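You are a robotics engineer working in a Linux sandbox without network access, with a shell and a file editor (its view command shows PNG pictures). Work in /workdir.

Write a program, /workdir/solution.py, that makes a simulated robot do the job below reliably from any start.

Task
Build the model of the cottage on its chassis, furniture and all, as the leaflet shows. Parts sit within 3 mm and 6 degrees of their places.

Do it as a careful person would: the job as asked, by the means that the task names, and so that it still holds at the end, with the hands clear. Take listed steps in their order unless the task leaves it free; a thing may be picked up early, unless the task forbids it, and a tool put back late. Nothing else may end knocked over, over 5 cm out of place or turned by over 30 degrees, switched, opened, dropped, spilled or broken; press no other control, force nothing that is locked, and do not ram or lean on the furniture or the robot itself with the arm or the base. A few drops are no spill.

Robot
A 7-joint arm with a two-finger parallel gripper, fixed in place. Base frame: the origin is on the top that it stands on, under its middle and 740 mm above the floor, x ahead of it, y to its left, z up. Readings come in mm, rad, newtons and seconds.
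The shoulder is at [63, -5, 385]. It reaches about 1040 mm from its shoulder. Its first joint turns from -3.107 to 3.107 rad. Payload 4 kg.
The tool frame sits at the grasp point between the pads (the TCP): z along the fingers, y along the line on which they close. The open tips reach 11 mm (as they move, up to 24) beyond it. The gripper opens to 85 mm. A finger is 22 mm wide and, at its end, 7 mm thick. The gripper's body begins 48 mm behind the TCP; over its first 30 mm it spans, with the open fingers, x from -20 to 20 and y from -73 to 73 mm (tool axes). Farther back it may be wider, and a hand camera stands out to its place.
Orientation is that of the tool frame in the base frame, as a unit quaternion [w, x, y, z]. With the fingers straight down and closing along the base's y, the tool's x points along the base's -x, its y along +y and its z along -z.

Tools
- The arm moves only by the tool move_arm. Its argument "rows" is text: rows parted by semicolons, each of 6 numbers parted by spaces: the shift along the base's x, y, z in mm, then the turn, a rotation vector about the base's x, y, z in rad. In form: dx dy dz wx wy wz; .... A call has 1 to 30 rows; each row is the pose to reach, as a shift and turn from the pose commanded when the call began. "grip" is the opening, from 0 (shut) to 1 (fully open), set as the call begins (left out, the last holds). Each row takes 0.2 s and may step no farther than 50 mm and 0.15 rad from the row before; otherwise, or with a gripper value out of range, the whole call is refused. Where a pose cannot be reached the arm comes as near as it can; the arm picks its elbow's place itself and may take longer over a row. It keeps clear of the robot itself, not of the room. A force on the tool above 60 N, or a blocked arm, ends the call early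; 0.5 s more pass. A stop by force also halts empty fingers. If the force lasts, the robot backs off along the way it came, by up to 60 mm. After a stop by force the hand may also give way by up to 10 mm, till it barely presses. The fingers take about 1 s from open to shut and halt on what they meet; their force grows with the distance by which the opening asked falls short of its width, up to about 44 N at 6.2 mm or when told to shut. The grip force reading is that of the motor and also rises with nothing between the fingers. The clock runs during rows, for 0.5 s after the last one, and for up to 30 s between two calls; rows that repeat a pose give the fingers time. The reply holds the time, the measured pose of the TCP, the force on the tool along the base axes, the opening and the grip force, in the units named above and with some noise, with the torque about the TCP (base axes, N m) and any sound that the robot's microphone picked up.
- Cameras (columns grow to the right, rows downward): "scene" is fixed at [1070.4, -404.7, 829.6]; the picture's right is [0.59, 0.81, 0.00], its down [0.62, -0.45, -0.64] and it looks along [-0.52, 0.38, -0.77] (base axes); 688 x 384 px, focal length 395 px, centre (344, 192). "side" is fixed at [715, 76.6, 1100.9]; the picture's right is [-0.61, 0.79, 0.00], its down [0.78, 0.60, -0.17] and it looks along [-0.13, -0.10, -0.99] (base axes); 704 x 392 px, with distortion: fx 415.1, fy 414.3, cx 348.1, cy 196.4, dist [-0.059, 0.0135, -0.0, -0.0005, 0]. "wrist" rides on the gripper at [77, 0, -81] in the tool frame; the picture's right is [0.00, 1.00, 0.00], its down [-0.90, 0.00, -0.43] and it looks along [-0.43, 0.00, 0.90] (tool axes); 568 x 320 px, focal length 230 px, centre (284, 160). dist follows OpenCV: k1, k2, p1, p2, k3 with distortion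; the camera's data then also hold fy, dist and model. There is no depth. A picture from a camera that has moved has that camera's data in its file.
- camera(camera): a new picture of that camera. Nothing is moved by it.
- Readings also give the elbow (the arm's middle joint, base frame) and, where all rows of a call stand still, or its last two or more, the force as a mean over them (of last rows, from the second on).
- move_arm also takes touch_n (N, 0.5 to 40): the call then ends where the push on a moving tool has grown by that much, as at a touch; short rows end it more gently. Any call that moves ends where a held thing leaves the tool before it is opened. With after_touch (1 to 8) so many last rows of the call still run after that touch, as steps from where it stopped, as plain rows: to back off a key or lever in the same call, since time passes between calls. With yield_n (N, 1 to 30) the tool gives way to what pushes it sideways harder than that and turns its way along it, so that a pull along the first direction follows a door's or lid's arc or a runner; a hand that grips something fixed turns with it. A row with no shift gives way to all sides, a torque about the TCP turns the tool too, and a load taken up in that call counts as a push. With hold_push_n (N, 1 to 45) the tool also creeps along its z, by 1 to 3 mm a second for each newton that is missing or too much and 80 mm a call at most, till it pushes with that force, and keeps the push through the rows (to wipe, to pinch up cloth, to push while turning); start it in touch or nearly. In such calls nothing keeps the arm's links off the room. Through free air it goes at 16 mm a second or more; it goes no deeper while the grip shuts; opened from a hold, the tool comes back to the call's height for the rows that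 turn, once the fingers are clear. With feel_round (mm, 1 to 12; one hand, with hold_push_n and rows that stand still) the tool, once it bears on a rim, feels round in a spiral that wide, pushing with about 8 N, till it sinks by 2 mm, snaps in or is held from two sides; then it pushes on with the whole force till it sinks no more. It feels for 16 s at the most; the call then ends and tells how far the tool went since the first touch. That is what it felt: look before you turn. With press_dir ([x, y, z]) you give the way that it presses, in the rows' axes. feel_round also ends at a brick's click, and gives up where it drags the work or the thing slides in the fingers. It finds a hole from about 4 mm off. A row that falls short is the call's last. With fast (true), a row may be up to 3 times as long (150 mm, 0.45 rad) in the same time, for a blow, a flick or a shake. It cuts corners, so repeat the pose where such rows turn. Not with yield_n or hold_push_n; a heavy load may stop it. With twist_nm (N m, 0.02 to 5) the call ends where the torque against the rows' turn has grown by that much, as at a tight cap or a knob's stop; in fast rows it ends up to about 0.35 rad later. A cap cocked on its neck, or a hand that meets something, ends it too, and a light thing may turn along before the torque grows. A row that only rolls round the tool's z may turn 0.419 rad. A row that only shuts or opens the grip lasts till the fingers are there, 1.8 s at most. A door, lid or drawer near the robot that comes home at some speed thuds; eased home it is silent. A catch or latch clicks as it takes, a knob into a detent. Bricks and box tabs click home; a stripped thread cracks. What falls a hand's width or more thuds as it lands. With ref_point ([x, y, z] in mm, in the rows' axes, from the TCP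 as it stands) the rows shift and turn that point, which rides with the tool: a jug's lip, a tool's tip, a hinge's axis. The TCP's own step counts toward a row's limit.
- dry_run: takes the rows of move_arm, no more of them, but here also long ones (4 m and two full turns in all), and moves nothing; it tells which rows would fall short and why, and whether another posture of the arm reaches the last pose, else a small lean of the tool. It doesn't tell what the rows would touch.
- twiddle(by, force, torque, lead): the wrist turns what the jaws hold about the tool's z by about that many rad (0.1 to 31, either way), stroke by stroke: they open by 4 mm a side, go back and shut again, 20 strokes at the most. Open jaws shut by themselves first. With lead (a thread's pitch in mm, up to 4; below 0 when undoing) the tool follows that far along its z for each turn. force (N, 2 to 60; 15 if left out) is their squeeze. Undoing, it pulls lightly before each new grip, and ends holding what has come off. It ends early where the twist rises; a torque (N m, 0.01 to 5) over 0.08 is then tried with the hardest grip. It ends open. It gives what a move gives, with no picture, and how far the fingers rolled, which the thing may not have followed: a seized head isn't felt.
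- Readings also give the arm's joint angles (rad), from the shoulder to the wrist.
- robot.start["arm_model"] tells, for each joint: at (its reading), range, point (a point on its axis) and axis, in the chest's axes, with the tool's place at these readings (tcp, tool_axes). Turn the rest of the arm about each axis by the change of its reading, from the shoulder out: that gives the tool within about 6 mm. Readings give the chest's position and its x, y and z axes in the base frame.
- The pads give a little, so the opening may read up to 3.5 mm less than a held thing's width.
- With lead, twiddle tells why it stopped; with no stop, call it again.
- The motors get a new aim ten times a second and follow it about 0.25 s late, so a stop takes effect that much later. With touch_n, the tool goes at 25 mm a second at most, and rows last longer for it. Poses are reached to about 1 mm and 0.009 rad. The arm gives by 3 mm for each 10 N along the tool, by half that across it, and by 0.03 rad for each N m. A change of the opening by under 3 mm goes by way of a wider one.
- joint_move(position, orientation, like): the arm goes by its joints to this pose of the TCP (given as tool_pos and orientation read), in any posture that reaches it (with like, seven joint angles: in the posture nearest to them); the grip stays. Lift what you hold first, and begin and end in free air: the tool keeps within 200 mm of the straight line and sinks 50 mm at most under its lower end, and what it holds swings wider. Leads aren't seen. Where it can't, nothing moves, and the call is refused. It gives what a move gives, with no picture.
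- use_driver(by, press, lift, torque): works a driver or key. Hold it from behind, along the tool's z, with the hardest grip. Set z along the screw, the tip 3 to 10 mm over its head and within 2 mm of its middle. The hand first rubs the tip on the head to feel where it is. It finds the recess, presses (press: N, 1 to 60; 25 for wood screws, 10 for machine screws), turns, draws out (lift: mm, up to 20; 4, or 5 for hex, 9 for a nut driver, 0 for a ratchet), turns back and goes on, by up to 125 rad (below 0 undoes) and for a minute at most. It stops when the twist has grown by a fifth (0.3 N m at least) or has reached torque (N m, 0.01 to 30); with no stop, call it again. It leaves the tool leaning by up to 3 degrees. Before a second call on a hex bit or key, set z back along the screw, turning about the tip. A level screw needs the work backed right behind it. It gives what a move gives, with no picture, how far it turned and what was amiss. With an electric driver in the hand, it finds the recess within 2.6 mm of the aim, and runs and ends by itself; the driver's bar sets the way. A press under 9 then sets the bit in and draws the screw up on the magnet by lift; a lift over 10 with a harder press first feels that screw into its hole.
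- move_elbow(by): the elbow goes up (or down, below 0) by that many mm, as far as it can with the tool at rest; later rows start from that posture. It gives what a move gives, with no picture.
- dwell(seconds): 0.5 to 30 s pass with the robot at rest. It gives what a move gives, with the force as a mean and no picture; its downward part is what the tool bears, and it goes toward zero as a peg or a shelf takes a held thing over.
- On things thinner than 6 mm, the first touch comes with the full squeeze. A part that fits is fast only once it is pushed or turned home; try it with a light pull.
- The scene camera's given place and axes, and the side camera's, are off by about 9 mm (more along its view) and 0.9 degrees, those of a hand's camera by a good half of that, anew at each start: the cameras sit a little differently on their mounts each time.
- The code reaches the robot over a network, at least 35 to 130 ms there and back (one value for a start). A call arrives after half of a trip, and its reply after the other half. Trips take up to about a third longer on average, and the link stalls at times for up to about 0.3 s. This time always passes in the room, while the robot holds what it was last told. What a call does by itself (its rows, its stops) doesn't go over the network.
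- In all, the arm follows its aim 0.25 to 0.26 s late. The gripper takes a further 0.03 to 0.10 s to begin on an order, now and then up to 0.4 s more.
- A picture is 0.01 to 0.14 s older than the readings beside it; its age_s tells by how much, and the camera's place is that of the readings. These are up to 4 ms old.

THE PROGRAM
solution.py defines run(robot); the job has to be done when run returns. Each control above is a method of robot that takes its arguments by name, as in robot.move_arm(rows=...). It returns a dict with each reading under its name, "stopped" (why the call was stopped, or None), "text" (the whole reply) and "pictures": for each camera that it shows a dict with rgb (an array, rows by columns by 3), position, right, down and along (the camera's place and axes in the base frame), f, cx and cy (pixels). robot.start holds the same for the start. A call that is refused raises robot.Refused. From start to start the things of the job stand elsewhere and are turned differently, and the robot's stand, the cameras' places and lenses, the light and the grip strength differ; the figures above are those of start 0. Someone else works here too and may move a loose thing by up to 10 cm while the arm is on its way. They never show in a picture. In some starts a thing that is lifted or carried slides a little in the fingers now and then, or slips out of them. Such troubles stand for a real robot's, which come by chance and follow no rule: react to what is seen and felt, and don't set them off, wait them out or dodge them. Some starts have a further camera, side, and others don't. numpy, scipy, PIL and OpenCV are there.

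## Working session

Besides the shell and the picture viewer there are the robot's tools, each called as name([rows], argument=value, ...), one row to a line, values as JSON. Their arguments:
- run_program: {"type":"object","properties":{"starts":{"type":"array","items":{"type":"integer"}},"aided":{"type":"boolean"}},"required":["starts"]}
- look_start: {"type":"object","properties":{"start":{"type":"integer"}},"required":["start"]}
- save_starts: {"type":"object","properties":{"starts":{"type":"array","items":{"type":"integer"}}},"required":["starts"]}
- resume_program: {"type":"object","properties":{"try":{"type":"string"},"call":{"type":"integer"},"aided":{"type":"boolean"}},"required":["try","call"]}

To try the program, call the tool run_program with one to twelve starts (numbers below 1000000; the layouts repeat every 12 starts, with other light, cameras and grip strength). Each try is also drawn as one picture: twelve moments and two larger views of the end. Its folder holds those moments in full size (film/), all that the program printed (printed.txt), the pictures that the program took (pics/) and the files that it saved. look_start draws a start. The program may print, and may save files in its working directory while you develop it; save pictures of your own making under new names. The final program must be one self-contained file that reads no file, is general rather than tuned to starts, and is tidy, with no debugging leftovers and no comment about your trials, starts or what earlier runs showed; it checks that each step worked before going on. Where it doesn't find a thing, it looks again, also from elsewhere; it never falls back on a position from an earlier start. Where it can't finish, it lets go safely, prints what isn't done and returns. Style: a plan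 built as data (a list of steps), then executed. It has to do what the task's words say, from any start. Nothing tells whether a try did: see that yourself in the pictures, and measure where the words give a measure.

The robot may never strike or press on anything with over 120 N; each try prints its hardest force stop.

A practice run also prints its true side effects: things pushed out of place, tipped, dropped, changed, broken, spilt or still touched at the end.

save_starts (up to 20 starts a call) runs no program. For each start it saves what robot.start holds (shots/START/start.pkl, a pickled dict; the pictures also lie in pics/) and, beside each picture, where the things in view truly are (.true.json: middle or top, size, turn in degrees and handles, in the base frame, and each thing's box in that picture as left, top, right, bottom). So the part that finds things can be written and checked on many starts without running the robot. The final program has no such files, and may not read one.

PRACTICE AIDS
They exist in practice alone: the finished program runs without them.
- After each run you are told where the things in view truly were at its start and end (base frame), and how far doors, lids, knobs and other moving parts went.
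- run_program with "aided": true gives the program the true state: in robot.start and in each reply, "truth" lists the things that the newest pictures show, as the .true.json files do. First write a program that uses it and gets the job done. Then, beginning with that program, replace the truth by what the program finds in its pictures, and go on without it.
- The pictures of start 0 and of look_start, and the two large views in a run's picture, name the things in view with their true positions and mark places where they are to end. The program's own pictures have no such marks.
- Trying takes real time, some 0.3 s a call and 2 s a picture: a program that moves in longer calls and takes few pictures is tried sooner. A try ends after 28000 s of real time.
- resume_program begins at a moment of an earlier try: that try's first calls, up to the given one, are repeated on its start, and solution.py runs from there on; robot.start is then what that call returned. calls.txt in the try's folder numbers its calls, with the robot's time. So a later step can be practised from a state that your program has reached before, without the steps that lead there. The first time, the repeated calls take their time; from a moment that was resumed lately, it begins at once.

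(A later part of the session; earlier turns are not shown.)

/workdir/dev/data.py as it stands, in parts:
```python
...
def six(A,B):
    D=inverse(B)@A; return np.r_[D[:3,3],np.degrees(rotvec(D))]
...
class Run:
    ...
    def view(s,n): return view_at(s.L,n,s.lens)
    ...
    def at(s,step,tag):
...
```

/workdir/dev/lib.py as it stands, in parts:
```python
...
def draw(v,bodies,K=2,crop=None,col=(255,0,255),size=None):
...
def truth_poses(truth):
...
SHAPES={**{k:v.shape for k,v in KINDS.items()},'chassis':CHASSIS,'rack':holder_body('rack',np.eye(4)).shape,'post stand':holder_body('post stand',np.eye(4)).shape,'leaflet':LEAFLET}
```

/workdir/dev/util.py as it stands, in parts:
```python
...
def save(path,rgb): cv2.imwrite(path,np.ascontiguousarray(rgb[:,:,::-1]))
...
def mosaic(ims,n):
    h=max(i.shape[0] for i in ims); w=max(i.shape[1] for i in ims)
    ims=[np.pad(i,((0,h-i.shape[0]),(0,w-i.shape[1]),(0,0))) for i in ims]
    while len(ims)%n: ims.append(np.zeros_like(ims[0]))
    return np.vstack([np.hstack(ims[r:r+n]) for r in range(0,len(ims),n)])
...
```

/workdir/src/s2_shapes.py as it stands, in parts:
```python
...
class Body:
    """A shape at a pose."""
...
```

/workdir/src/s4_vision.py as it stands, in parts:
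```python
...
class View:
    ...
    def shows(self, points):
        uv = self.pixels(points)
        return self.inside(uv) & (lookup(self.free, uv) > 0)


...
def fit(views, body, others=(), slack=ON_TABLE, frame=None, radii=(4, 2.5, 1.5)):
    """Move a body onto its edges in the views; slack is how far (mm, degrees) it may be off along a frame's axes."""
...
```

```bash
cd /workdir; cat src/s9_builder.py dev/rec.py dev/build.py dev/data.py dev/lib.py dev/ev.py dev/replay.py
```

```text
# ---------------------------------------------------------------- building

DOWNWARD = [0, 0, -1]


class Builder(Site):
    """Carries out the steps of the plan."""

    def owner(self, name):
        """The name of the thing that a part stands in, or its own."""
        return next((key for key, thing in self.things.items() if name in thing.riders), name)

    def part(self, name):
        thing = self.things[self.owner(name)]
        return thing.rider(name) if name in thing.riders else thing.whole()

    def plan(self, step):
        task = (self.arm, step.kind, self.part(step.name),
                twins(self.house.pose @ flat(*step.place), step.kind.symmetry), self.bodies(step.name))
        carry = plan_carry(*task, limit=32) or plan_relay(*task, self.table) or plan_carry(*task)
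        if not carry:
            raise Trouble("there is no way to take hold of it")
        trace("plan", np.degrees(np.arccos(-carry.hold.tool[2, 2])), carry.hold.width, carry.hold.skew, carry.dodge, carry.relay)  # dev
        return carry

    def approach(self, step):
        """Hover over the part as it is now seen; gives the carry planned for it."""
        for _ in range(5):
            carry, before = self.plan(step), self.part(step.name)
            self.arm.set_fingers(carry.hold.wide)
            self.travel(backed(carry.hold.grasp(before), HOVER))
            if not self.sight(self.owner(step.name), self.arm.look()):
                self.relocate(self.owner(step.name))
            elif max(gap(self.part(step.name).pose, before.pose)) < 4:
                return carry
        raise Trouble("it does not stay where it is seen")

    def take(self, step, carry):
        """Grip the part and lift it free."""
        arm, hold, owner = self.arm, carry.hold, self.owner(step.name)
        part = self.part(step.name)
        grasp = hold.grasp(part)
        gripped = arm.go(grasp, touch_n=8)
        if gripped:
            arm.settle()
            arm.set_fingers(0)
            gripped = abs(arm.opening - hold.width) < 3
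        trace("grip", gripped, six(arm.now, grasp), arm.opening, hold.width)  # dev
        if not gripped:
            arm.set_fingers(hold.wide)
            arm.go(backed(arm.aim, HOVER), step=15)
            raise Trouble("the fingers did not close on it")
        self.hold, self.held = hold, Body(part.shape, hold.centred(inverse(arm.now) @ hold.aligned(part)))
        if owner == step.name:
            del self.things[owner]
        else:
            del self.things[owner].riders[step.name]
            self.things[owner].symmetry = 1
        self.check_hold(arm.look())
        clear = shifted(raised(grasp, FREE + 8), carry.dodge)
        lifted = arm.go(raised(grasp, FREE), step=5) and arm.go(raised(grasp, FREE + 8), clear, raised(clear, 40), step=20)
        trace("lifted", lifted, arm.opening, arm.reply["ft_force"])  # dev
        self.check_hold(arm.look())

    def check_hold(self, view):
        """Follow the part if it has slid between the pads."""
        if abs(self.arm.opening - self.hold.width) > 3:
            raise Trouble("it left the fingers")
        part = self.load(view.carrier)[0]
        kept = fit([view], part, slack=(0.3, 0.5, 0.3, 0.3, 0.3, 0.3), frame=view.carrier, radii=(2, 1.5))
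        slid = fit([view], part, slack=(3, 0.5, 5, 0.3, 5, 0.3), frame=view.carrier, radii=(12, 6, 3, 1.5))
        trace("hold", kept.share, slid.share, slid.count, six(inverse(view.carrier) @ slid.pose @ inverse(self.held.pose), np.eye(4)), "true", truth_off(part, view.carrier))  # dev
        if slid.share > kept.share + 0.25:
            self.held = Body(part.shape, self.hold.centred(inverse(view.carrier) @ slid.pose))

    def tool_for(self, T, rise=0.0, shift=(0, 0, 0)):
        """The tool pose that puts the held part at a pose, or above and beside it (along the chassis' axes)."""
        return shifted(raised(T, rise), self.house.pose[:3, :3] @ shift) @ inverse(self.held.pose)

    def height_over(self, T):
        return (self.arm.now @ self.held.pose)[2, 3] - T[2, 3]

    def let_go(self):
        arm = self.arm
        arm.follow([arm.aim] * 2, opening=self.hold.loose)
        self.held = None
        arm.go(backed(arm.aim, HOVER), step=15)
        arm.settle(8)

    def put_down(self, step, goal):
        """Set the held part down on the table."""
        arm = self.arm
        self.travel(self.tool_for(goal, 45))
        self.check_hold(arm.look())
        arm.go(self.tool_for(goal, -3), step=10, touch_n=5)
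        self.things[step.name] = Thing(step.kind.shape, at_height(arm.now @ self.held.pose, goal[2, 3]), step.kind.symmetry)
        self.let_go()

    def line_up(self, step, place):
        """Bring the held part to just above its place, by sight of both."""
        arm, house = self.arm, self.house
        high = max(house.whole().shape.high[2] + 8 - place[2, 3], step.depth + 10)
        for _ in range(3):
            self.travel(self.tool_for(house.pose @ place, high, np.add(step.aside, step.peek)))
            view = arm.look()
            self.check_hold(view)
            if self.sight("chassis", view):
                break
            self.relocate("chassis")
        way = [self.tool_for(house.pose @ place, rise, step.aside) for rise in (high, step.depth + 4)]
        if not (arm.go(way[0]) and arm.go(way[1], touch_n=8)):
            raise Trouble("it met something on the way down")
        view = arm.look()
        self.check_hold(view)
        if not self.sight("chassis", view):
            raise Trouble("the chassis is not where it was")
        arm.go(self.tool_for(house.pose @ place, step.depth + 2.5))
        arm.settle()

    def seat(self, step, goal):
        """Lower the part into its place, feeling for it where it lands on the rim."""
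        arm = self.arm
        arm.follow(line(arm.aim, self.tool_for(goal, -2), 2), touch_n=5)
        trace("down", six(arm.now @ self.held.pose, goal), bool(arm.reply["stopped"]))  # dev
        for spiral in (0, 2.5, 4):
            if spiral or self.height_over(goal) < step.depth - 3:
                feel = {"feel_round": spiral} if spiral else {}
                arm.follow([arm.aim] * 4, hold_push_n=12, press_dir=DOWNWARD, **feel)
                trace("push", spiral, six(arm.now @ self.held.pose, goal), arm.reply["text"].split("\n")[-1][-150:] if spiral else "")  # dev
            if self.height_over(goal) < 2:
                return True
        return False

    def sits(self, step, goal, views):
        """Where the views show the part at its place: its pose there, and whether that is home."""
        others = self.house.pieces(step.name)
        fits = [fit(views, Body(step.kind.shape, raised(goal, rise)), others, (0.5, 0.5, 3, 2, 2, 1), pose(Body(step.kind.shape, goal).middle))
                for rise in (0, 5, 10)]
        best = max(fits, key=lambda found: found.share)
        trace("sits", np.array([f.share for f in fits]), best.count, six(best.pose, goal), "true", truth_off(Body(step.kind.shape, goal), goal))  # dev
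        return best

    def insert(self, step, place):
        arm = self.arm
        for _ in range(3):
            try:
                self.line_up(step, place)
                if self.seat(step, self.house.pose @ place):
                    break
            except Trouble as trouble:
                trace("TROUBLE", trouble)  # dev
                if abs(arm.opening - self.hold.width) > 3:
                    raise
            arm.go(raised(arm.aim, step.depth + 10), step=5)
        else:
            raise Trouble("it does not go into its place")
        view = arm.look()
        self.check_hold(view)
        self.sits(step, self.house.pose @ place, [view])
        self.let_go()
        view = arm.look()
        self.house.riders[step.name] = Body(step.kind.shape, place)
        self.sight("chassis", view)
        self.sits(step, self.house.pose @ place, [view])

    def carry_out(self, step):
        trace("=====", step.name, self.arm.reply["time_s"])  # dev
        for _ in range(5):
            try:
                carry = self.approach(step)
                place = inverse(self.house.pose) @ carry.goal
                self.take(step, carry)
                if not carry.relay:
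                    return self.insert(step, place)
                self.put_down(step, carry.goal)
            except Trouble as trouble:
                print(f"{step.name}: {trouble}")
                trace("TROUBLE", trouble, self.arm.reply["text"].split("\n")[-1])  # dev
                if self.held:
                    self.arm.look(), self.arm.look_from_outside()  # dev
                    self.held = None  # dev
                    self.arm.set_fingers(self.hold.loose)  # dev
                    self.arm.go(raised(self.arm.aim, 60)), self.arm.look()  # dev
                    self.house.riders.pop(step.name, None)  # dev
                    trace("truth", [t for t in REC.__dict__.get("truth", []) if t["tilt"] > 5])  # dev
                    return  # dev


def run(robot):
    global REC  # dev
    robot = REC = Recorder(robot)  # dev
    builder = Builder(robot)
    builder.find_chassis()
    builder.find_leaflet()
    builder.find_parts()
    for step in PLAN:
        builder.carry_out(step)
    builder.arm.go(builder.arm.lifted(builder.arm.aim, SAFE_HEIGHT))

import pickle, time, os


class Recorder:
    def __init__(self, robot):
        self.robot, self.start, self.Refused = robot, robot.start, robot.Refused
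        self.n = 0
        self.file = open('calls.pkl', 'wb')
        pickle.dump(('start', {}, robot.start), self.file)

    def __getattr__(self, name):
        def call(**kw):
            self.n += 1
            r = getattr(self.robot, name)(**kw)
            pickle.dump((name, kw, r), self.file); self.file.flush()
            self.last = r
            if r.get('truth'): self.truth = r['truth']
            return r
        return call


TRACE = open('trace.txt', 'w')
REC = None


def trace(*a):
    def f(x):
        if isinstance(x, (float, np.floating)): return f'{x:.2f}'
        if isinstance(x, np.ndarray): return '[' + ' '.join(f'{v:.2f}' for v in x.ravel()) + ']'
        return str(x)
    TRACE.write(f'#{REC.n if REC else 0} ' + ' '.join(f(x) for x in a) + '\n'); TRACE.flush()


def six(A, B):
    """A relative to B, in B's axes: mm and degrees."""
    D = inverse(B) @ A
    return np.r_[D[:3, 3], np.degrees(rotvec(D))]


def truth_off(body, frame):
    """Truth's centre (in the frame's axes), yaw and tilt of the nearest like-sized thing, relative to a body."""
    truth = [t for t in (getattr(REC, 'truth', None) or [])] if REC and 'truth' in REC.__dict__ else []
    size = np.sort(body.shape.high - body.shape.low)
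    truth = [t for t in truth if np.abs(np.sort(t['size']) - size).max() < 7]
    if not truth: return '-'
    t = min(truth, key=lambda t: np.linalg.norm(t['centre'] - body.middle))
    return np.r_[(t['centre'] - body.middle) @ frame[:3, :3], (t['yaw'] - yaw_of(body.pose) + 45) % 90 - 45, t['tilt']].round(1)


def watchdog(minutes):
    import signal

    def stop(*_):
        trace('WATCHDOG')
        print('watchdog'); os._exit(3)
    signal.signal(signal.SIGALRM, stop); signal.alarm(int(minutes * 60))
import sys,glob
final='final' in sys.argv
text=''.join(open(f).read()+'\n' for f in sorted(glob.glob('/workdir/src/s*.py')))
if final: text=''.join(l for l in text.splitlines(True) if not l.rstrip().endswith('# dev'))
else: text+=open('/workdir/dev/rec.py').read()
text=text.rstrip()+'\n'
compile(text,'solution.py','exec'); open('/workdir/solution.py','w').write(text); print(len(text.splitlines()),'lines')
exec(open('/workdir/dev/lib.py').read())
import re,collections
def calls(run):
    out=[]
    with open(f'/workdir/runs/{run}/calls.pkl','rb') as f:
        while True:
            try: out.append(pickle.load(f))
            except (EOFError,pickle.UnpicklingError): return out
def lens_of(run):
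    l=[l for l in open(f'/workdir/runs/{run}/trace.txt') if 'calibrated' in l][-1]
    v=np.array(re.findall(r'\[([^\]]*)\]',l)[-1].split(),float); return Lens(MOUNT@nudge(np.r_[v[:3],np.radians(v[3:])]))
def view_at(L,n,lens):
    r=[L[i][2] for i in range(n) if 'tool_pos' in L[i][2]][-1]; p=L[n][2]['pictures']['wrist']
    return wview(p,lens,r['tool_pos'],r['grip_width'])
def six(A,B):
    D=inverse(B)@A; return np.r_[D[:3,3],np.degrees(rotvec(D))]
def vecs(l): return [np.array(x.split(),float) for x in re.findall(r'\[([-\d. ]+)\]',l)]
class Run:
    def __init__(s,run):
        s.name=run; s.L=calls(run); s.lens=lens_of(run); s.lines=[l.rstrip() for l in open(f'/workdir/runs/{run}/trace.txt')]
        l=[l for l in s.lines if 'calibrated' in l][-1]; s.ncal=int(l.split()[0][1:]); s.H=flat(*vecs(l)[0][:2],0,float(l.split(']')[1].split()[0]))
        s.cams=[n for n,(k,kw,r) in enumerate(s.L) if k=='camera' and kw['camera']=='wrist']
        balance([s.view(n) for n in s.cams if n<=s.ncal],s.H)
        s.first=int([l for l in s.lines if ' locate ' in l][0].split()[0][1:])
        l=[l for l in s.lines if ' leaflet ' in l][-1]; s.nleaf=int(l.split()[0][1:]); s.leaflet=s.H@flat(*vecs(l)[0][:2],0,float(l.split()[-1]))
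        s.bench=Area(s.H,(-600,640),(-340,220))
    def view(s,n): return view_at(s.L,n,s.lens)
    def survey(s): return [s.view(n) for n in s.cams if s.nleaf<n<=s.first]
    def at(s,step,tag):
        cur=None; out=[]
        for l in s.lines:
            w=l.split()
            if len(w)<2: continue
            if w[1]=='=====': cur=' '.join(w[2:-1])
            elif cur==step and w[1]==tag: out.append((int(w[0][1:]),l))
        return out
import os; os.environ["OPENBLAS_NUM_THREADS"]="1"
import sys,os,glob,pickle,time; sys.path.insert(0,'/workdir/dev')
for _f in sorted(glob.glob('/workdir/src/s*.py')): exec(compile(open(_f).read(),_f,'exec'))
from util import save, up, mosaic
np.set_printoptions(suppress=True,linewidth=200,precision=2)
def tool_pose(reply):
    w, x, y, z = reply["orientation"]
    return pose(reply["tool_pos"], Rotation.from_quat([x, y, z, w]).as_matrix())
def rgb(v): return (np.clip(v.light,0,1)**(1/2.2)*255+.5).astype(np.uint8)
def campose(p):
    u,_,vt=np.linalg.svd(np.array([p['right'],p['down'],p['along']]).T); return pose(p['position'],u@vt)
def trace(*a): pass
def wview(p,lens,pos,grip):
    c=pose(pos,campose(p)[:3,:3]@MOUNT[:3,:3].T); return View(p,lens,c,[Body(fingers(round(grip)),c)])
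def survey_log(k):
    L=pickle.load(open(glob.glob(f'/workdir/runs/0[01][09]_start{k}/log.pkl')[0],'rb'))
    lens=Lens(MOUNT.copy()); V=[wview(l,lens,l['tool_pos'],l['grip']) for l in L[1:]]
    return L,View(L[0],Lens(campose(L[0])),np.eye(4),[]),V
def draw(v,bodies,K=2,crop=None,col=(255,0,255),size=None):
    im=rgb(v); lo=np.zeros(2,int)
    if crop is not None:
        c=v.pixels(apply(crop.pose,crop.shape.corners)); lo=np.clip(c.min(0)-8,0,v.size-12).astype(int); hi=np.clip(c.max(0)+8,lo+12,v.size).astype(int)
        im=im[lo[1]:hi[1],lo[0]:hi[0]]
        if size: K=size/(hi-lo).max()
    im=up(im,K)
    for b in bodies:
        P=apply(b.pose,b.shape.points); vis=~b.hides(v.eye,P)
        for u in (v.pixels(P[vis])-lo)*K:
            if np.abs(u).max()<5000: cv2.circle(im,tuple(u.astype(int)),1 if K>=2 else 0,col,-1)
    return im
KINDS={'bed':BED,'kitchen':KITCHEN,'sofa':SOFA,'window':WINDOW,'steps':STAIR,'chimney':CHIMNEY,'porch roof':PORCH_ROOF,'main roof':MAIN_ROOF}
def holder_body(name,T):
    return joined(Body(RACK if name=='rack' else POST_STAND,T),*[Body(s.kind.shape,T@flat(*s.slot)) for s in PLAN if s.holder==name])
def truth_poses(truth):
    out={}; posts=[]
    for t in truth:
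        T=flat(t['centre'][0],t['centre'][1],0,t['yaw']); n=t['name']
        if n=='porch post': posts.append(T)
        elif n=='notched wall': out['rack']=T@flat(0,-30)
        elif n=='model chassis': out['chassis']=T@flat(-15,8.5)
        elif n.split()[-1] in ('bed','kitchen','sofa','window'): out[n.split()[-1]]=T
        elif n=='main roof': out[n]=T
    if len(posts)==4: out['post stand']=pose(np.mean([p[:3,3] for p in posts],0),posts[0][:3,:3])
    return out
SHAPES={**{k:v.shape for k,v in KINDS.items()},'chassis':CHASSIS,'rack':holder_body('rack',np.eye(4)).shape,'post stand':holder_body('post stand',np.eye(4)).shape,'leaflet':LEAFLET}
import sys,re,glob
import numpy as np
def vecs(l): return [np.array(x.split(),float) for x in re.findall(r'\[([-\d. ]+)\]',l)]
for d in sorted(glob.glob(f'/workdir/runs/{sys.argv[1]}*')):
    print('--',d.split('/')[-1]); step=''; last=None; out=[]
    for l in open(d+'/trace.txt'):
        w=l.split()
        if len(w)<2: continue
        if w[1]=='=====': step=' '.join(w[2:-1]); last=None
        elif w[1]=='hold' and 'true [' in l:
            t=vecs(l)[-1]
            if (np.abs(t[:3]).max()>3 or t[4]>2) and (last is None or np.abs(t-last).max()>1.5): out.append(f'{w[0]} {step} true {t.round(0).astype(int)}'); last=t
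        elif w[1]=='sight' and float(l.split('[')[0].split()[-3])<0.4 and int(l.split('[')[0].split()[-2])>=30: out.append(f'{w[0]} {step} lost {" ".join(l.split("[")[0].split()[2:])}')
        elif w[1] in('TROUBLE','SHORT'): out.append(f'{w[0]} {step} '+' '.join(w[2:]).split('chest')[0][:110])
    print('; '.join(out[:int(sys.argv[2])]))
import sys,pickle,os,cProfile,pstats,time
run=sys.argv[1]; L=[]
with open(f'/workdir/runs/{run}/calls.pkl','rb') as f:
    while True:
        try: L.append(pickle.load(f))
        except EOFError: break
class Replay:
    Refused=ValueError; start=L[0][2]; n=0
    def __getattr__(self,name):
        def call(**kw):
            Replay.n+=1; assert L[Replay.n][0]==name,(Replay.n,name); return L[Replay.n][2]
        return call
os.makedirs('/tmp/rp',exist_ok=True); os.chdir('/tmp/rp')
import runpy; G=runpy.run_path(f'/workdir/runs/{run}/solution.py')
p=cProfile.Profile(); t=time.time()
try: p.runcall(G['run'],Replay())
except AssertionError as e: print('diverged',e)
print(time.time()-t,time.process_time()); s=pstats.Stats(p); s.sort_stats('cumtime').print_stats(32); s.sort_stats('tottime').print_stats(10)
```

View /workdir/start0/pics/000_scene.png

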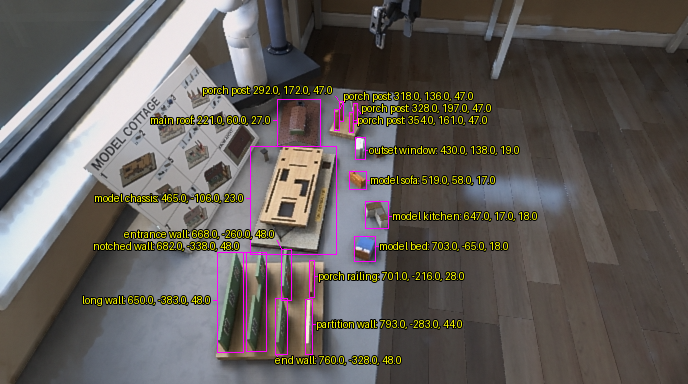

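```bash
cd /workdir; ls runs/014_start132 runs/014_start132/film | head -40; sed -n 1,90p runs/014_start132/trace.txt | cut -c1-200; cat runs/014_start132/printed.txt | head
```

```text
runs/014_start132:
calls.pkl
calls.txt
film
film.png
pics
printed.txt
solution.py
trace.txt

runs/014_start132/film:
00_0s.png
01_22s.png
02_52s.png
03_115s.png
04_224s.png
05_289s.png
06_370s.png
07_471s.png
08_584s.png
09_823s.png
10_1031s.png
11_1260s.png
#2 hint 0.41 [477.56 -153.42 0.00] 135.41
#3 travel 120 10 True
#5 confirm [0.95 0.31 0.41]
#6 travel 120 20 True
#8 travel 120 7 True
#10 travel 120 14 True
#13 travel 120 31 True
#14 cal [0.95 0.94 0.77 0.95 0.97]
#14 calibrated 0.95 [469.84 -121.98 0.00] 135.88 [-0.84 -4.56 -9.54 -0.15 -0.27 0.03]
#15 travel 300 18 True
#16 leaflet 0.86 [23.82 189.52 0.00] -8.00
#17 travel 120 7 True
#19 travel 120 5 True
#21 travel 120 8 True
#23 travel 120 5 True
#25 travel 120 8 True
#27 travel 120 10 True
#29 travel 120 8 True
#31 travel 120 14 True
#33 travel 120 26 True
#35 travel 120 8 True
#36 locate rack 0.45 0.69 0.46 [699.90 -314.32 0.00] 143.78 10
#36 locate main roof 0.28 0.65 0.74 [219.81 59.93 0.00] 142.77 10
#37 travel 120 18 True
#38 locate main roof 0.25 0.56 0.63 [220.69 59.71 0.00] 142.79 11
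#39 travel 120 2 True
#40 locate main roof 0.23 0.58 0.61 [220.90 60.00 0.00] 143.06 12
#41 travel 120 9 True
#42 locate main roof 0.27 0.56 0.63 [221.01 60.00 0.00] 143.12 13
#43 travel 120 9 True
#44 locate main roof 0.23 0.57 0.59 [221.04 60.05 0.00] 143.03 14
#44 locate post stand 0.61 0.77 0.16 [323.33 166.75 0.00] -144.47 14
#44 locate porch roof 0.65 0.67 1.10 [252.15 276.38 0.00] -119.79 14
#45 travel 120 18 True
#46 locate porch roof 0.67 0.70 1.10 [252.06 276.78 0.00] -119.67 15
#46 locate bed 0.32 0.78 0.28 [702.74 -65.41 0.00] 121.44 15
#46 locate sofa 0.57 0.77 0.99 [519.11 57.45 0.00] -173.14 15
#46 locate steps 0.56 0.65 0.70 [472.62 177.74 0.00] -107.39 15
#46 locate window 0.00 0.31 0.23 [224.87 -103.90 0.00] 129.22 15
#48 travel 140 30 True
#49 locate window -0.00 0.23 0.19 [858.37 -473.87 0.00] -141.82 16
#49 locate window -0.00 0.23 0.19 [858.37 -473.87 0.00] -141.82 16
#49 locate window -0.00 0.23 0.19 [858.37 -473.87 0.00] -141.82 16
#49 locate window -0.00 0.23 0.19 [858.37 -473.87 0.00] -141.82 16
#49 locate kitchen 0.23 0.53 0.36 [648.32 17.42 0.00] 159.46 16
#50 travel 140 18 True
#51 locate kitchen 0.18 0.52 0.24 [647.55 17.51 0.00] 159.23 17
#52 travel 120 2 True
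#53 locate kitchen 0.15 0.58 0.22 [647.49 17.32 0.00] 159.39 18
#54 travel 120 6 True
#55 locate kitchen 0.14 0.63 0.22 [647.50 17.43 0.00] 159.21 19
#56 travel 120 6 True
#57 locate kitchen 0.14 0.64 0.18 [647.44 17.29 0.00] 159.22 20
#57 locate chimney 0.21 0.75 0.70 [288.08 -100.55 0.00] -174.14 20
#58 travel 120 7 True
#60 travel 120 4 True
#62 travel 120 8 True
#64 travel 120 20 True
#66 travel 120 10 True
#68 travel 120 7 True
#70 travel 120 4 True
#72 travel 120 4 True
#74 travel 120 4 True
#76 travel 120 6 True
#77 locate window 0.10 0.49 0.40 [429.85 137.07 0.00] -42.51 10
#78 travel 120 17 True
#79 locate window 0.07 0.30 0.33 [427.22 134.74 0.00] 131.94 11
#80 travel 120 2 True
#81 locate window 0.12 0.31 0.40 [431.26 132.82 0.00] 136.21 12
#82 travel 120 6 True
#83 locate window 0.06 0.62 0.37 [429.82 137.24 0.00] -43.54 13
#84 travel 120 5 True
#85 locate window 0.12 0.34 0.40 [428.16 135.80 0.00] 136.59 14
#86 travel 120 4 True
#88 travel 120 7 True
#90 travel 120 13 True
#92 travel 120 6 True
#94 travel 120 8 True
#97 travel 120 32 True
#99 travel 120 4 True
#101 travel 120 5 True
#103 travel 120 4 True
#105 travel 120 4 True
#106 locate window 0.03 0.71 0.40 [430.15 137.41 0.00] -43.54 10
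#107 travel 120 17 True
#108 locate window 0.13 0.26 0.30 [431.27 131.80 0.00] 132.02 11
#109 travel 120 2 True
#110 locate window 0.13 0.40 0.40 [428.24 135.84 0.00] 136.79 12
#111 travel 120 6 True
#112 locate window 0.07 0.64 0.47 [429.91 137.27 0.00] -43.67 13
```

```bash
cd /workdir; cat dev/o2.py; cat dev/util.py; cat dev/shapefit.py | head -60; python - <<'E'
exec(open('/workdir/dev/data.py').read())
r=Run('014_start132')
print(r.L[0][2]['truth'][:3])
for st in ('window','kitchen'):
    for tag in ('sight','hold','sits'): print(r.at(st,tag))
E
```

```text
exec(open('/workdir/dev/data.py').read())
def located(r,name):
    l=[l for l in r.lines if f' locate {name} ' in l][-1]; return flat(*vecs(l)[0][:2],0,float(l.split(']')[1].split()[0]))
if __name__=='__main__':
  ims=[]
  for run in ('014_start141','014_start136'):
    r=Run(run); T=located(r,'window')
    if run[-1]=='1': T=flat(367,-368,0,-71)
    else: T=flat(444.8,416.2,0,59.7)
    b=Body(WINDOW.shape,T); V=[r.view(n) for n in r.cams if n<130]; V=sorted([v for v in V if v.shows(b.middle)],key=lambda v:np.linalg.norm(v.eye-b.middle))[:4]
    for v in V:
        f=fit([v],b); print(round(f.share,2),f.count,six(f.pose,T),round(scan([Canvas(v,b.shape)],b.shape,[T])[0],2))
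        ims+=[draw(v,[],crop=b,size=230),draw(v,[b],crop=b,size=230)]
  save('/tmp/a.png',mosaic(ims,8))
import numpy as np, cv2, json, pickle, glob, os
def load(path):
    d=json.load(open(path.replace('.png','.json')))
    d={k:(np.array(v,float) if isinstance(v,list) else v) for k,v in d.items()}
    d['rgb']=cv2.imread(path)[:,:,::-1].copy()
    return d
def Rc(c): 
    R=np.array([c['right'],c['down'],c['along']],float)
    u,s,v=np.linalg.svd(R); return u@v
def proj(c,P):
    P=np.asarray(P,float); q=(P-c['position'])@Rc(c).T
    x=q[...,0]/q[...,2]; y=q[...,1]/q[...,2]
    if 'dist' in c:
        k1,k2,p1,p2,k3=c['dist']; r=x*x+y*y; s=1+k1*r+k2*r*r+k3*r**3
        x,y=x*s+2*p1*x*y+p2*(r+2*x*x), y*s+p1*(r+2*y*y)+2*p2*x*y
    return np.stack([c['cx']+c['f']*x,c['cy']+c.get('fy',c['f'])*y],-1)
def ray(c,uv):
    uv=np.asarray(uv,float)
    x=(uv[...,0]-c['cx'])/c['f']; y=(uv[...,1]-c['cy'])/c.get('fy',c['f'])
    if 'dist' in c:
        k1,k2,p1,p2,k3=c['dist']; x0,y0=x,y
        for _ in range(8):
            r=x*x+y*y; s=1+k1*r+k2*r*r+k3*r**3
            x,y=(x0-2*p1*x*y-p2*(r+2*x*x))/s,(y0-p1*(r+2*y*y)-2*p2*x*y)/s
    return np.stack([x,y,np.ones_like(x)],-1)@Rc(c)
def onz(c,uv,z):
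    d=ray(c,uv); t=(z-c['position'][2])/d[...,2]
    return c['position']+d*t[...,None]
def tri(cs,uvs):
    A=np.zeros((3,3));b=np.zeros(3)
    for c,uv in zip(cs,uvs):
        d=ray(c,uv); d/=np.linalg.norm(d); M=np.eye(3)-np.outer(d,d); A+=M; b+=M@c['position']
    return np.linalg.solve(A,b)
def save(path,rgb): cv2.imwrite(path,np.ascontiguousarray(rgb[:,:,::-1]))
def up(im,k): return cv2.resize(im,None,fx=k,fy=k,interpolation=cv2.INTER_CUBIC)
def mosaic(ims,n):
    h=max(i.shape[0] for i in ims); w=max(i.shape[1] for i in ims)
    ims=[np.pad(i,((0,h-i.shape[0]),(0,w-i.shape[1]),(0,0))) for i in ims]
    while len(ims)%n: ims.append(np.zeros_like(ims[0]))
    return np.vstack([np.hstack(ims[r:r+n]) for r in range(0,len(ims),n)])
def Rz(a):
    c,s=np.cos(np.radians(a)),np.sin(np.radians(a)); return np.array([[c,-s,0],[s,c,0],[0,0,1]])
def rect(c,o,yaw,z,xr,yr,k,grid=10,axes=None):
    xs=np.arange(xr[0],xr[1],1/k); ys=np.arange(yr[1],yr[0],-1/k)
    X,Y=np.meshgrid(xs,ys)
    L=np.stack([X,Y,0*X+z],-1) if axes is None else np.stack([X,0*X+z,Y],-1) if axes=='xz' else np.stack([0*X+z,X,Y],-1)
    P=L@Rz(yaw).T+[o[0],o[1],0]
    uv=(proj(c,P)-0.5).astype(np.float32)
    im=cv2.remap(c['rgb'],uv[...,0],uv[...,1],cv2.INTER_CUBIC)
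    if grid:
        for x in range(int(np.ceil(xr[0]/grid))*grid,int(xr[1]),grid):
            u=int((x-xr[0])*k); im[::4,u]=(0,255,255); cv2.putText(im,str(x),(u+1,10),0,.33,(255,255,0))
        for y in range(int(np.ceil(yr[0]/grid))*grid,int(yr[1]),grid):
            v=min(int((yr[1]-y)*k),im.shape[0]-1); im[v,::4]=(0,255,255); cv2.putText(im,str(y),(1,v-1),0,.33,(255,255,0))
    return im
import sys; sys.path.insert(0,'/workdir/dev')
exec(open('/workdir/src/s1_math.py').read()); exec(open('/workdir/src/s2_shapes.py').read())
import pickle
from scipy.optimize import least_squares
from util import save, up, mosaic
np.set_printoptions(suppress=True,linewidth=200)
MOUNT = pose((77, 0, -82), about("y", -25.45) @ about("z", 90))
def tool_pose(reply):
    w, x, y, z = reply["orientation"]
    return pose(reply["tool_pos"], Rotation.from_quat([x, y, z, w]).as_matrix())
class V:
    def __init__(s,l):
        s.l=l; s.tool=tool_pose(l); s.mount=MOUNT; s.f=l['f']; s.c=np.array([l['cx'],l['cy']]); s.lin=((l['rgb']/255.)**2.2).astype(np.float32)
    @property
    def T(s): return s.tool@s.mount
    def px(s,P,T=None):
        q=apply(inverse(s.T if T is None else T),P); return q[...,:2]/q[...,2:]*s.f+s.c
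def match(v,shape,T,r,others=()):
    eye=apply(inverse(T),v.T[:3,3]); k=shape.clear_edges(eye,v.f)
    P=apply(T,shape.points[k]); D=shape.tangents[k]@T[:3,:3].T
    uv=v.px(P); t=v.px(P+D*shape.spacing/2)-uv; n=unit(np.c_[-t[:,1],t[:,0]])
    ok=(uv>5).all(1)&(uv<[563,315]).all(1)&~((uv[:,1]>200)&(np.abs(uv[:,0]-284)>66))&(np.linalg.norm(t,axis=1)>.8)
    for sh,To in others:
        e=apply(inverse(To),v.T[:3,3]); d=apply(inverse(To),P)-e; L=np.linalg.norm(d,axis=1); ok&=sh.cast(e,d/L[:,None])[0]>L-1
    k,uv,t,n=k[ok],uv[ok],t[ok],n[ok]
    if not len(k): return k,uv,n,np.zeros(0)
    s=np.arange(-r-1.5,r+1.51,.25); q=uv[:,None]+s[None,:,None]*n[:,None]-.5
    pr=sum(cv2.remap(v.lin,(q+e*t[:,None]).astype(np.float32),None,cv2.INTER_LINEAR) for e in (-.7,-.35,0,.35,.7))/5
    d=np.linalg.norm(pr[:,6:]-pr[:,:-6],axis=2); lev=np.linalg.norm(pr[:,6:]+pr[:,:-6],axis=2)/2+.03; s=s[3:-3]
    pk=np.zeros_like(d,bool); pk[:,1:-1]=(d[:,1:-1]>=d[:,2:])&(d[:,1:-1]>d[:,:-2])
    sc=np.where(pk,np.minimum(d/lev,.6)*np.exp(-.5*(s/(r*.8))**2),0); j=sc.argmax(1); i=np.arange(len(j))
    w=np.clip(d-.7*d[i,j][:,None],0,None)*(np.abs(s[None]-s[j][:,None])<1.1); off=(w*s).sum(1)/(w.sum(1)+1e-9)
    st=np.where(pk[i,j],(d/lev)[i,j],0)
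    return k,uv+off[:,None]*n,n,np.clip((st-.08)/.25,0,1)
def shapefit(build,par,groups,free=None,sched=(5,3,2,1.5,1.5),cal=False,zfree=False,show=None,K=4,geo_from=1):
    """groups: list of [x,y,yaw,(z)],views"""
    names=[k for k in par if free is None or k in free]; par=dict(par); p0=np.array([par[k] for k in names],float); p=p0.copy()
    poses=np.array([list(g[0])+[0]*(4-len(g[0])) for g in groups],float); m=np.zeros((len(groups),6))
    for it,r in enumerate(sched):
        sh=build(**{**par,**dict(zip(names,p))})
        M=[[match(v,sh,flat(x,y,z,a),r) for v in g[1]] for (x,y,a,z),g in zip(poses,groups)]
        ng=len(groups); z0=poses[:,3].copy()
        def res(x):
            ps=x[:4*ng].reshape(-1,4); mm=x[4*ng:10*ng].reshape(-1,6); pp=x[10*ng:]
            C=np.vstack([s.corners for s in build(solids=True,**{**par,**dict(zip(names,pp))})]); P=C[sh.ends[:,0]]*(1-sh.shares)+C[sh.ends[:,1]]*sh.shares
            out=[]
            for (xx,yy,a,z),g,Ms,mi in zip(ps,groups,M,mm):
                for v,(k,q,n,w) in zip(g[1],Ms): out.append(((v.px(apply(flat(xx,yy,z,a),P[k]),v.T@nudge(mi*[1,1,1,.01,.01,.01]))-q)*n).sum(1)*w)
            return np.concatenate(out+[(pp-p0)*(.05 if it>=geo_from else 50),(ps[:,3]-z0)*(.01 if zfree else 1000),mm.ravel()*(.02 if cal else 100)])
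        x=least_squares(res,np.r_[poses.ravel(),m.ravel()*0,p],loss='cauchy',f_scale=r/4,max_nfev=25).x
        poses=x[:4*ng].reshape(-1,4); p=x[10*ng:]; e=res(x); poses[:,3]=poses[:,3] if zfree else z0
        if cal:
            for g,mi in zip(groups,x[4*ng:10*ng].reshape(-1,6)):
                for v in g[1]: v.mount=v.mount@nudge(mi*[1,1,1,.01,.01,.01])
    print('poses',np.round(poses,2).tolist(),'med',np.round(np.median(np.abs(e[e!=0])),3),len(e)); print({k:round(float(v),1) for k,v in zip(names,p)})
    sh=build(**{**par,**dict(zip(names,p))}); ims=[]
    for (x,y,a,z),g in zip(poses,groups):
        for v in g[1]:
            T=flat(x,y,z,a); c=v.px(apply(T,sh.corners)); lo=np.clip(c.min(0)-6,0,None).astype(int); hi=np.minimum(c.max(0)+6,[568,320]).astype(int)
            if (hi-lo).min()<10: continue
[{'name': 'model chassis', 'centre': [465.0, -106.0, 23.0], 'size': [330.0, 168.0, 46.0], 'yaw': 136.0, 'tilt': 0, 'foot_top_z': [0.0, 46.0]}, {'name': 'long wall', 'centre': [650.0, -383.0, 48.0], 'size': [190.0, 6.0, 78.0], 'yaw': 144.0, 'tilt': 0, 'foot_top_z': [9.0, 87.0]}, {'name': 'notched wall', 'centre': [682.0, -338.0, 48.0], 'size': [190.0, 6.0, 78.0], 'yaw': 144.0, 'tilt': 0, 'foot_top_z': [9.0, 87.0]}]
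[(442, '#442 sight window 0.58 88 0.08 [-0.34 0.39 0.00 0.00 0.00 -0.20]'), (452, '#452 sight chassis 0.69 597 -0.02 [0.26 0.41 0.00 0.00 0.00 -0.11]'), (455, '#455 sight chassis 0.69 578 -0.09 [0.01 0.09 0.00 0.00 0.00 -0.03]'), (464, '#464 sight chassis 0.69 708 -0.08 [-0.19 -0.24 0.00 0.00 0.00 -0.02]')]
[(446, '#446 hold 0.60 0.61 88 [-0.44 0.20 0.05 0.02 0.51 0.03] true [0.10 -0.40 0.00 -0.30 0.00]'), (449, '#449 hold 0.56 0.55 87 [0.34 0.17 -0.29 -0.02 0.12 0.05] true [-0.40 0.50 0.50 -0.30 0.00]'), (452, '#452 hold 0.67 0.69 88 [-0.20 0.48 0.26 -0.07 -0.27 0.09] true [-0.30 -0.10 -0.20 0.40 0.00]'), (455, '#455 hold 0.65 0.67 88 [-0.40 0.45 0.50 -0.04 -0.41 0.07] true [0.20 0.50 0.10 0.40 0.00]'), (460, '#460 hold 0.53 0.55 87 [-0.55 0.47 0.66 -0.12 -0.35 0.08] true [0.20 -0.30 -0.20 0.50 0.00]')]
[(460, '#460 sits [0.66 0.47 0.50] 76 [-0.01 0.22 -0.57 0.68 -0.10 0.00] true [-0.60 -0.90 0.00 0.60 0.00]'), (464, '#464 sits [0.76 0.76 0.68] 99 [-0.27 0.05 1.67 1.47 -0.60 0.21] true [-0.40 -0.70 0.00 0.60 2.00]')]
[(141, '#141 sight kitchen 0.63 104 0.14 [-0.26 -0.60 0.00 0.00 0.00 0.80]'), (150, '#150 sight chassis 0.77 786 0.42 [-0.02 -0.13 0.00 0.00 0.00 0.01]'), (153, '#153 sight chassis 0.77 708 0.42 [0.23 0.31 0.00 0.00 0.00 0.00]'), (161, '#161 sight chassis 0.84 864 0.34 [-0.10 -0.23 0.00 0.00 0.00 -0.01]')]
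[(145, '#145 hold 0.59 0.63 120 [0.77 -0.18 -1.08 -0.03 -1.41 -0.06] true [1.00 0.30 -1.00 0.20 0.00]'), (148, '#148 hold 0.55 0.58 120 [0.61 -0.14 -0.66 0.01 -1.17 -0.05] true [1.30 0.10 -0.50 0.20 0.00]'), (150, '#150 hold 0.57 0.64 120 [0.23 -0.10 -1.03 0.09 -0.28 -0.08] true [0.80 0.20 -0.80 0.20 0.00]'), (153, '#153 hold 0.70 0.75 120 [0.37 -0.06 -1.18 0.07 -0.22 -0.09] true [1.10 0.00 -1.00 0.20 0.00]'), (157, '#157 hold 0.36 0.40 115 [-1.59 0.61 1.37 -0.11 -8.41 0.00] true [0.40 0.50 -1.50 0.30 0.00]')]
[(157, '#157 sits [0.65 0.36 0.30] 86 [0.07 -1.09 0.86 -3.62 -0.25 0.43] true [0.40 0.10 1.00 0.10 0.00]'), (161, '#161 sits [0.58 0.55 0.52] 72 [0.03 -0.19 0.74 -0.77 -0.10 -0.01] true [0.50 0.40 1.00 0.10 0.00]')]
```

```bash
cd /workdir; cat > dev/o3.py <<'E'
exec(open('/workdir/dev/data.py').read())
def standing(r,name,step=None):
    """truth pose at start and views in which it is still there"""
    T=truth_poses(r.L[0][2]['truth']).get(name)
    n1=r.at(name,'sight'); n1=n1[0][0] if n1 else 10**6
    return T,[n for n in r.cams if n<=n1]
if __name__=='__main__':
  name=sys.argv[1]; ims=[]
  for run in sys.argv[2:]:
    r=Run(run); T,ns=standing(r,name); b=Body(SHAPES[name],T)
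    V=[r.view(n) for n in ns]; V=sorted([v for v in V if v.shows(b.middle)],key=lambda v:np.linalg.norm(v.eye-b.middle))[:4]
    f=fit(V,b); b=Body(b.shape,f.pose); print(run,round(f.share,2),six(f.pose,T))
    ims+=[draw(v,[],crop=b,size=290) for v in V]
  save('/tmp/a.png',mosaic(ims,4))
E
python dev/o3.py window 014_start132 014_start138 014_start140
```

```text
014_start132 0.63 [ 0.41 -0.56  0.    0.    0.    0.27]
014_start138 0.67 [-0.05 -0.12  0.    0.    0.    0.28]
014_start140 0.64 [-0.45 -1.01  0.    0.    0.    0.54]
```

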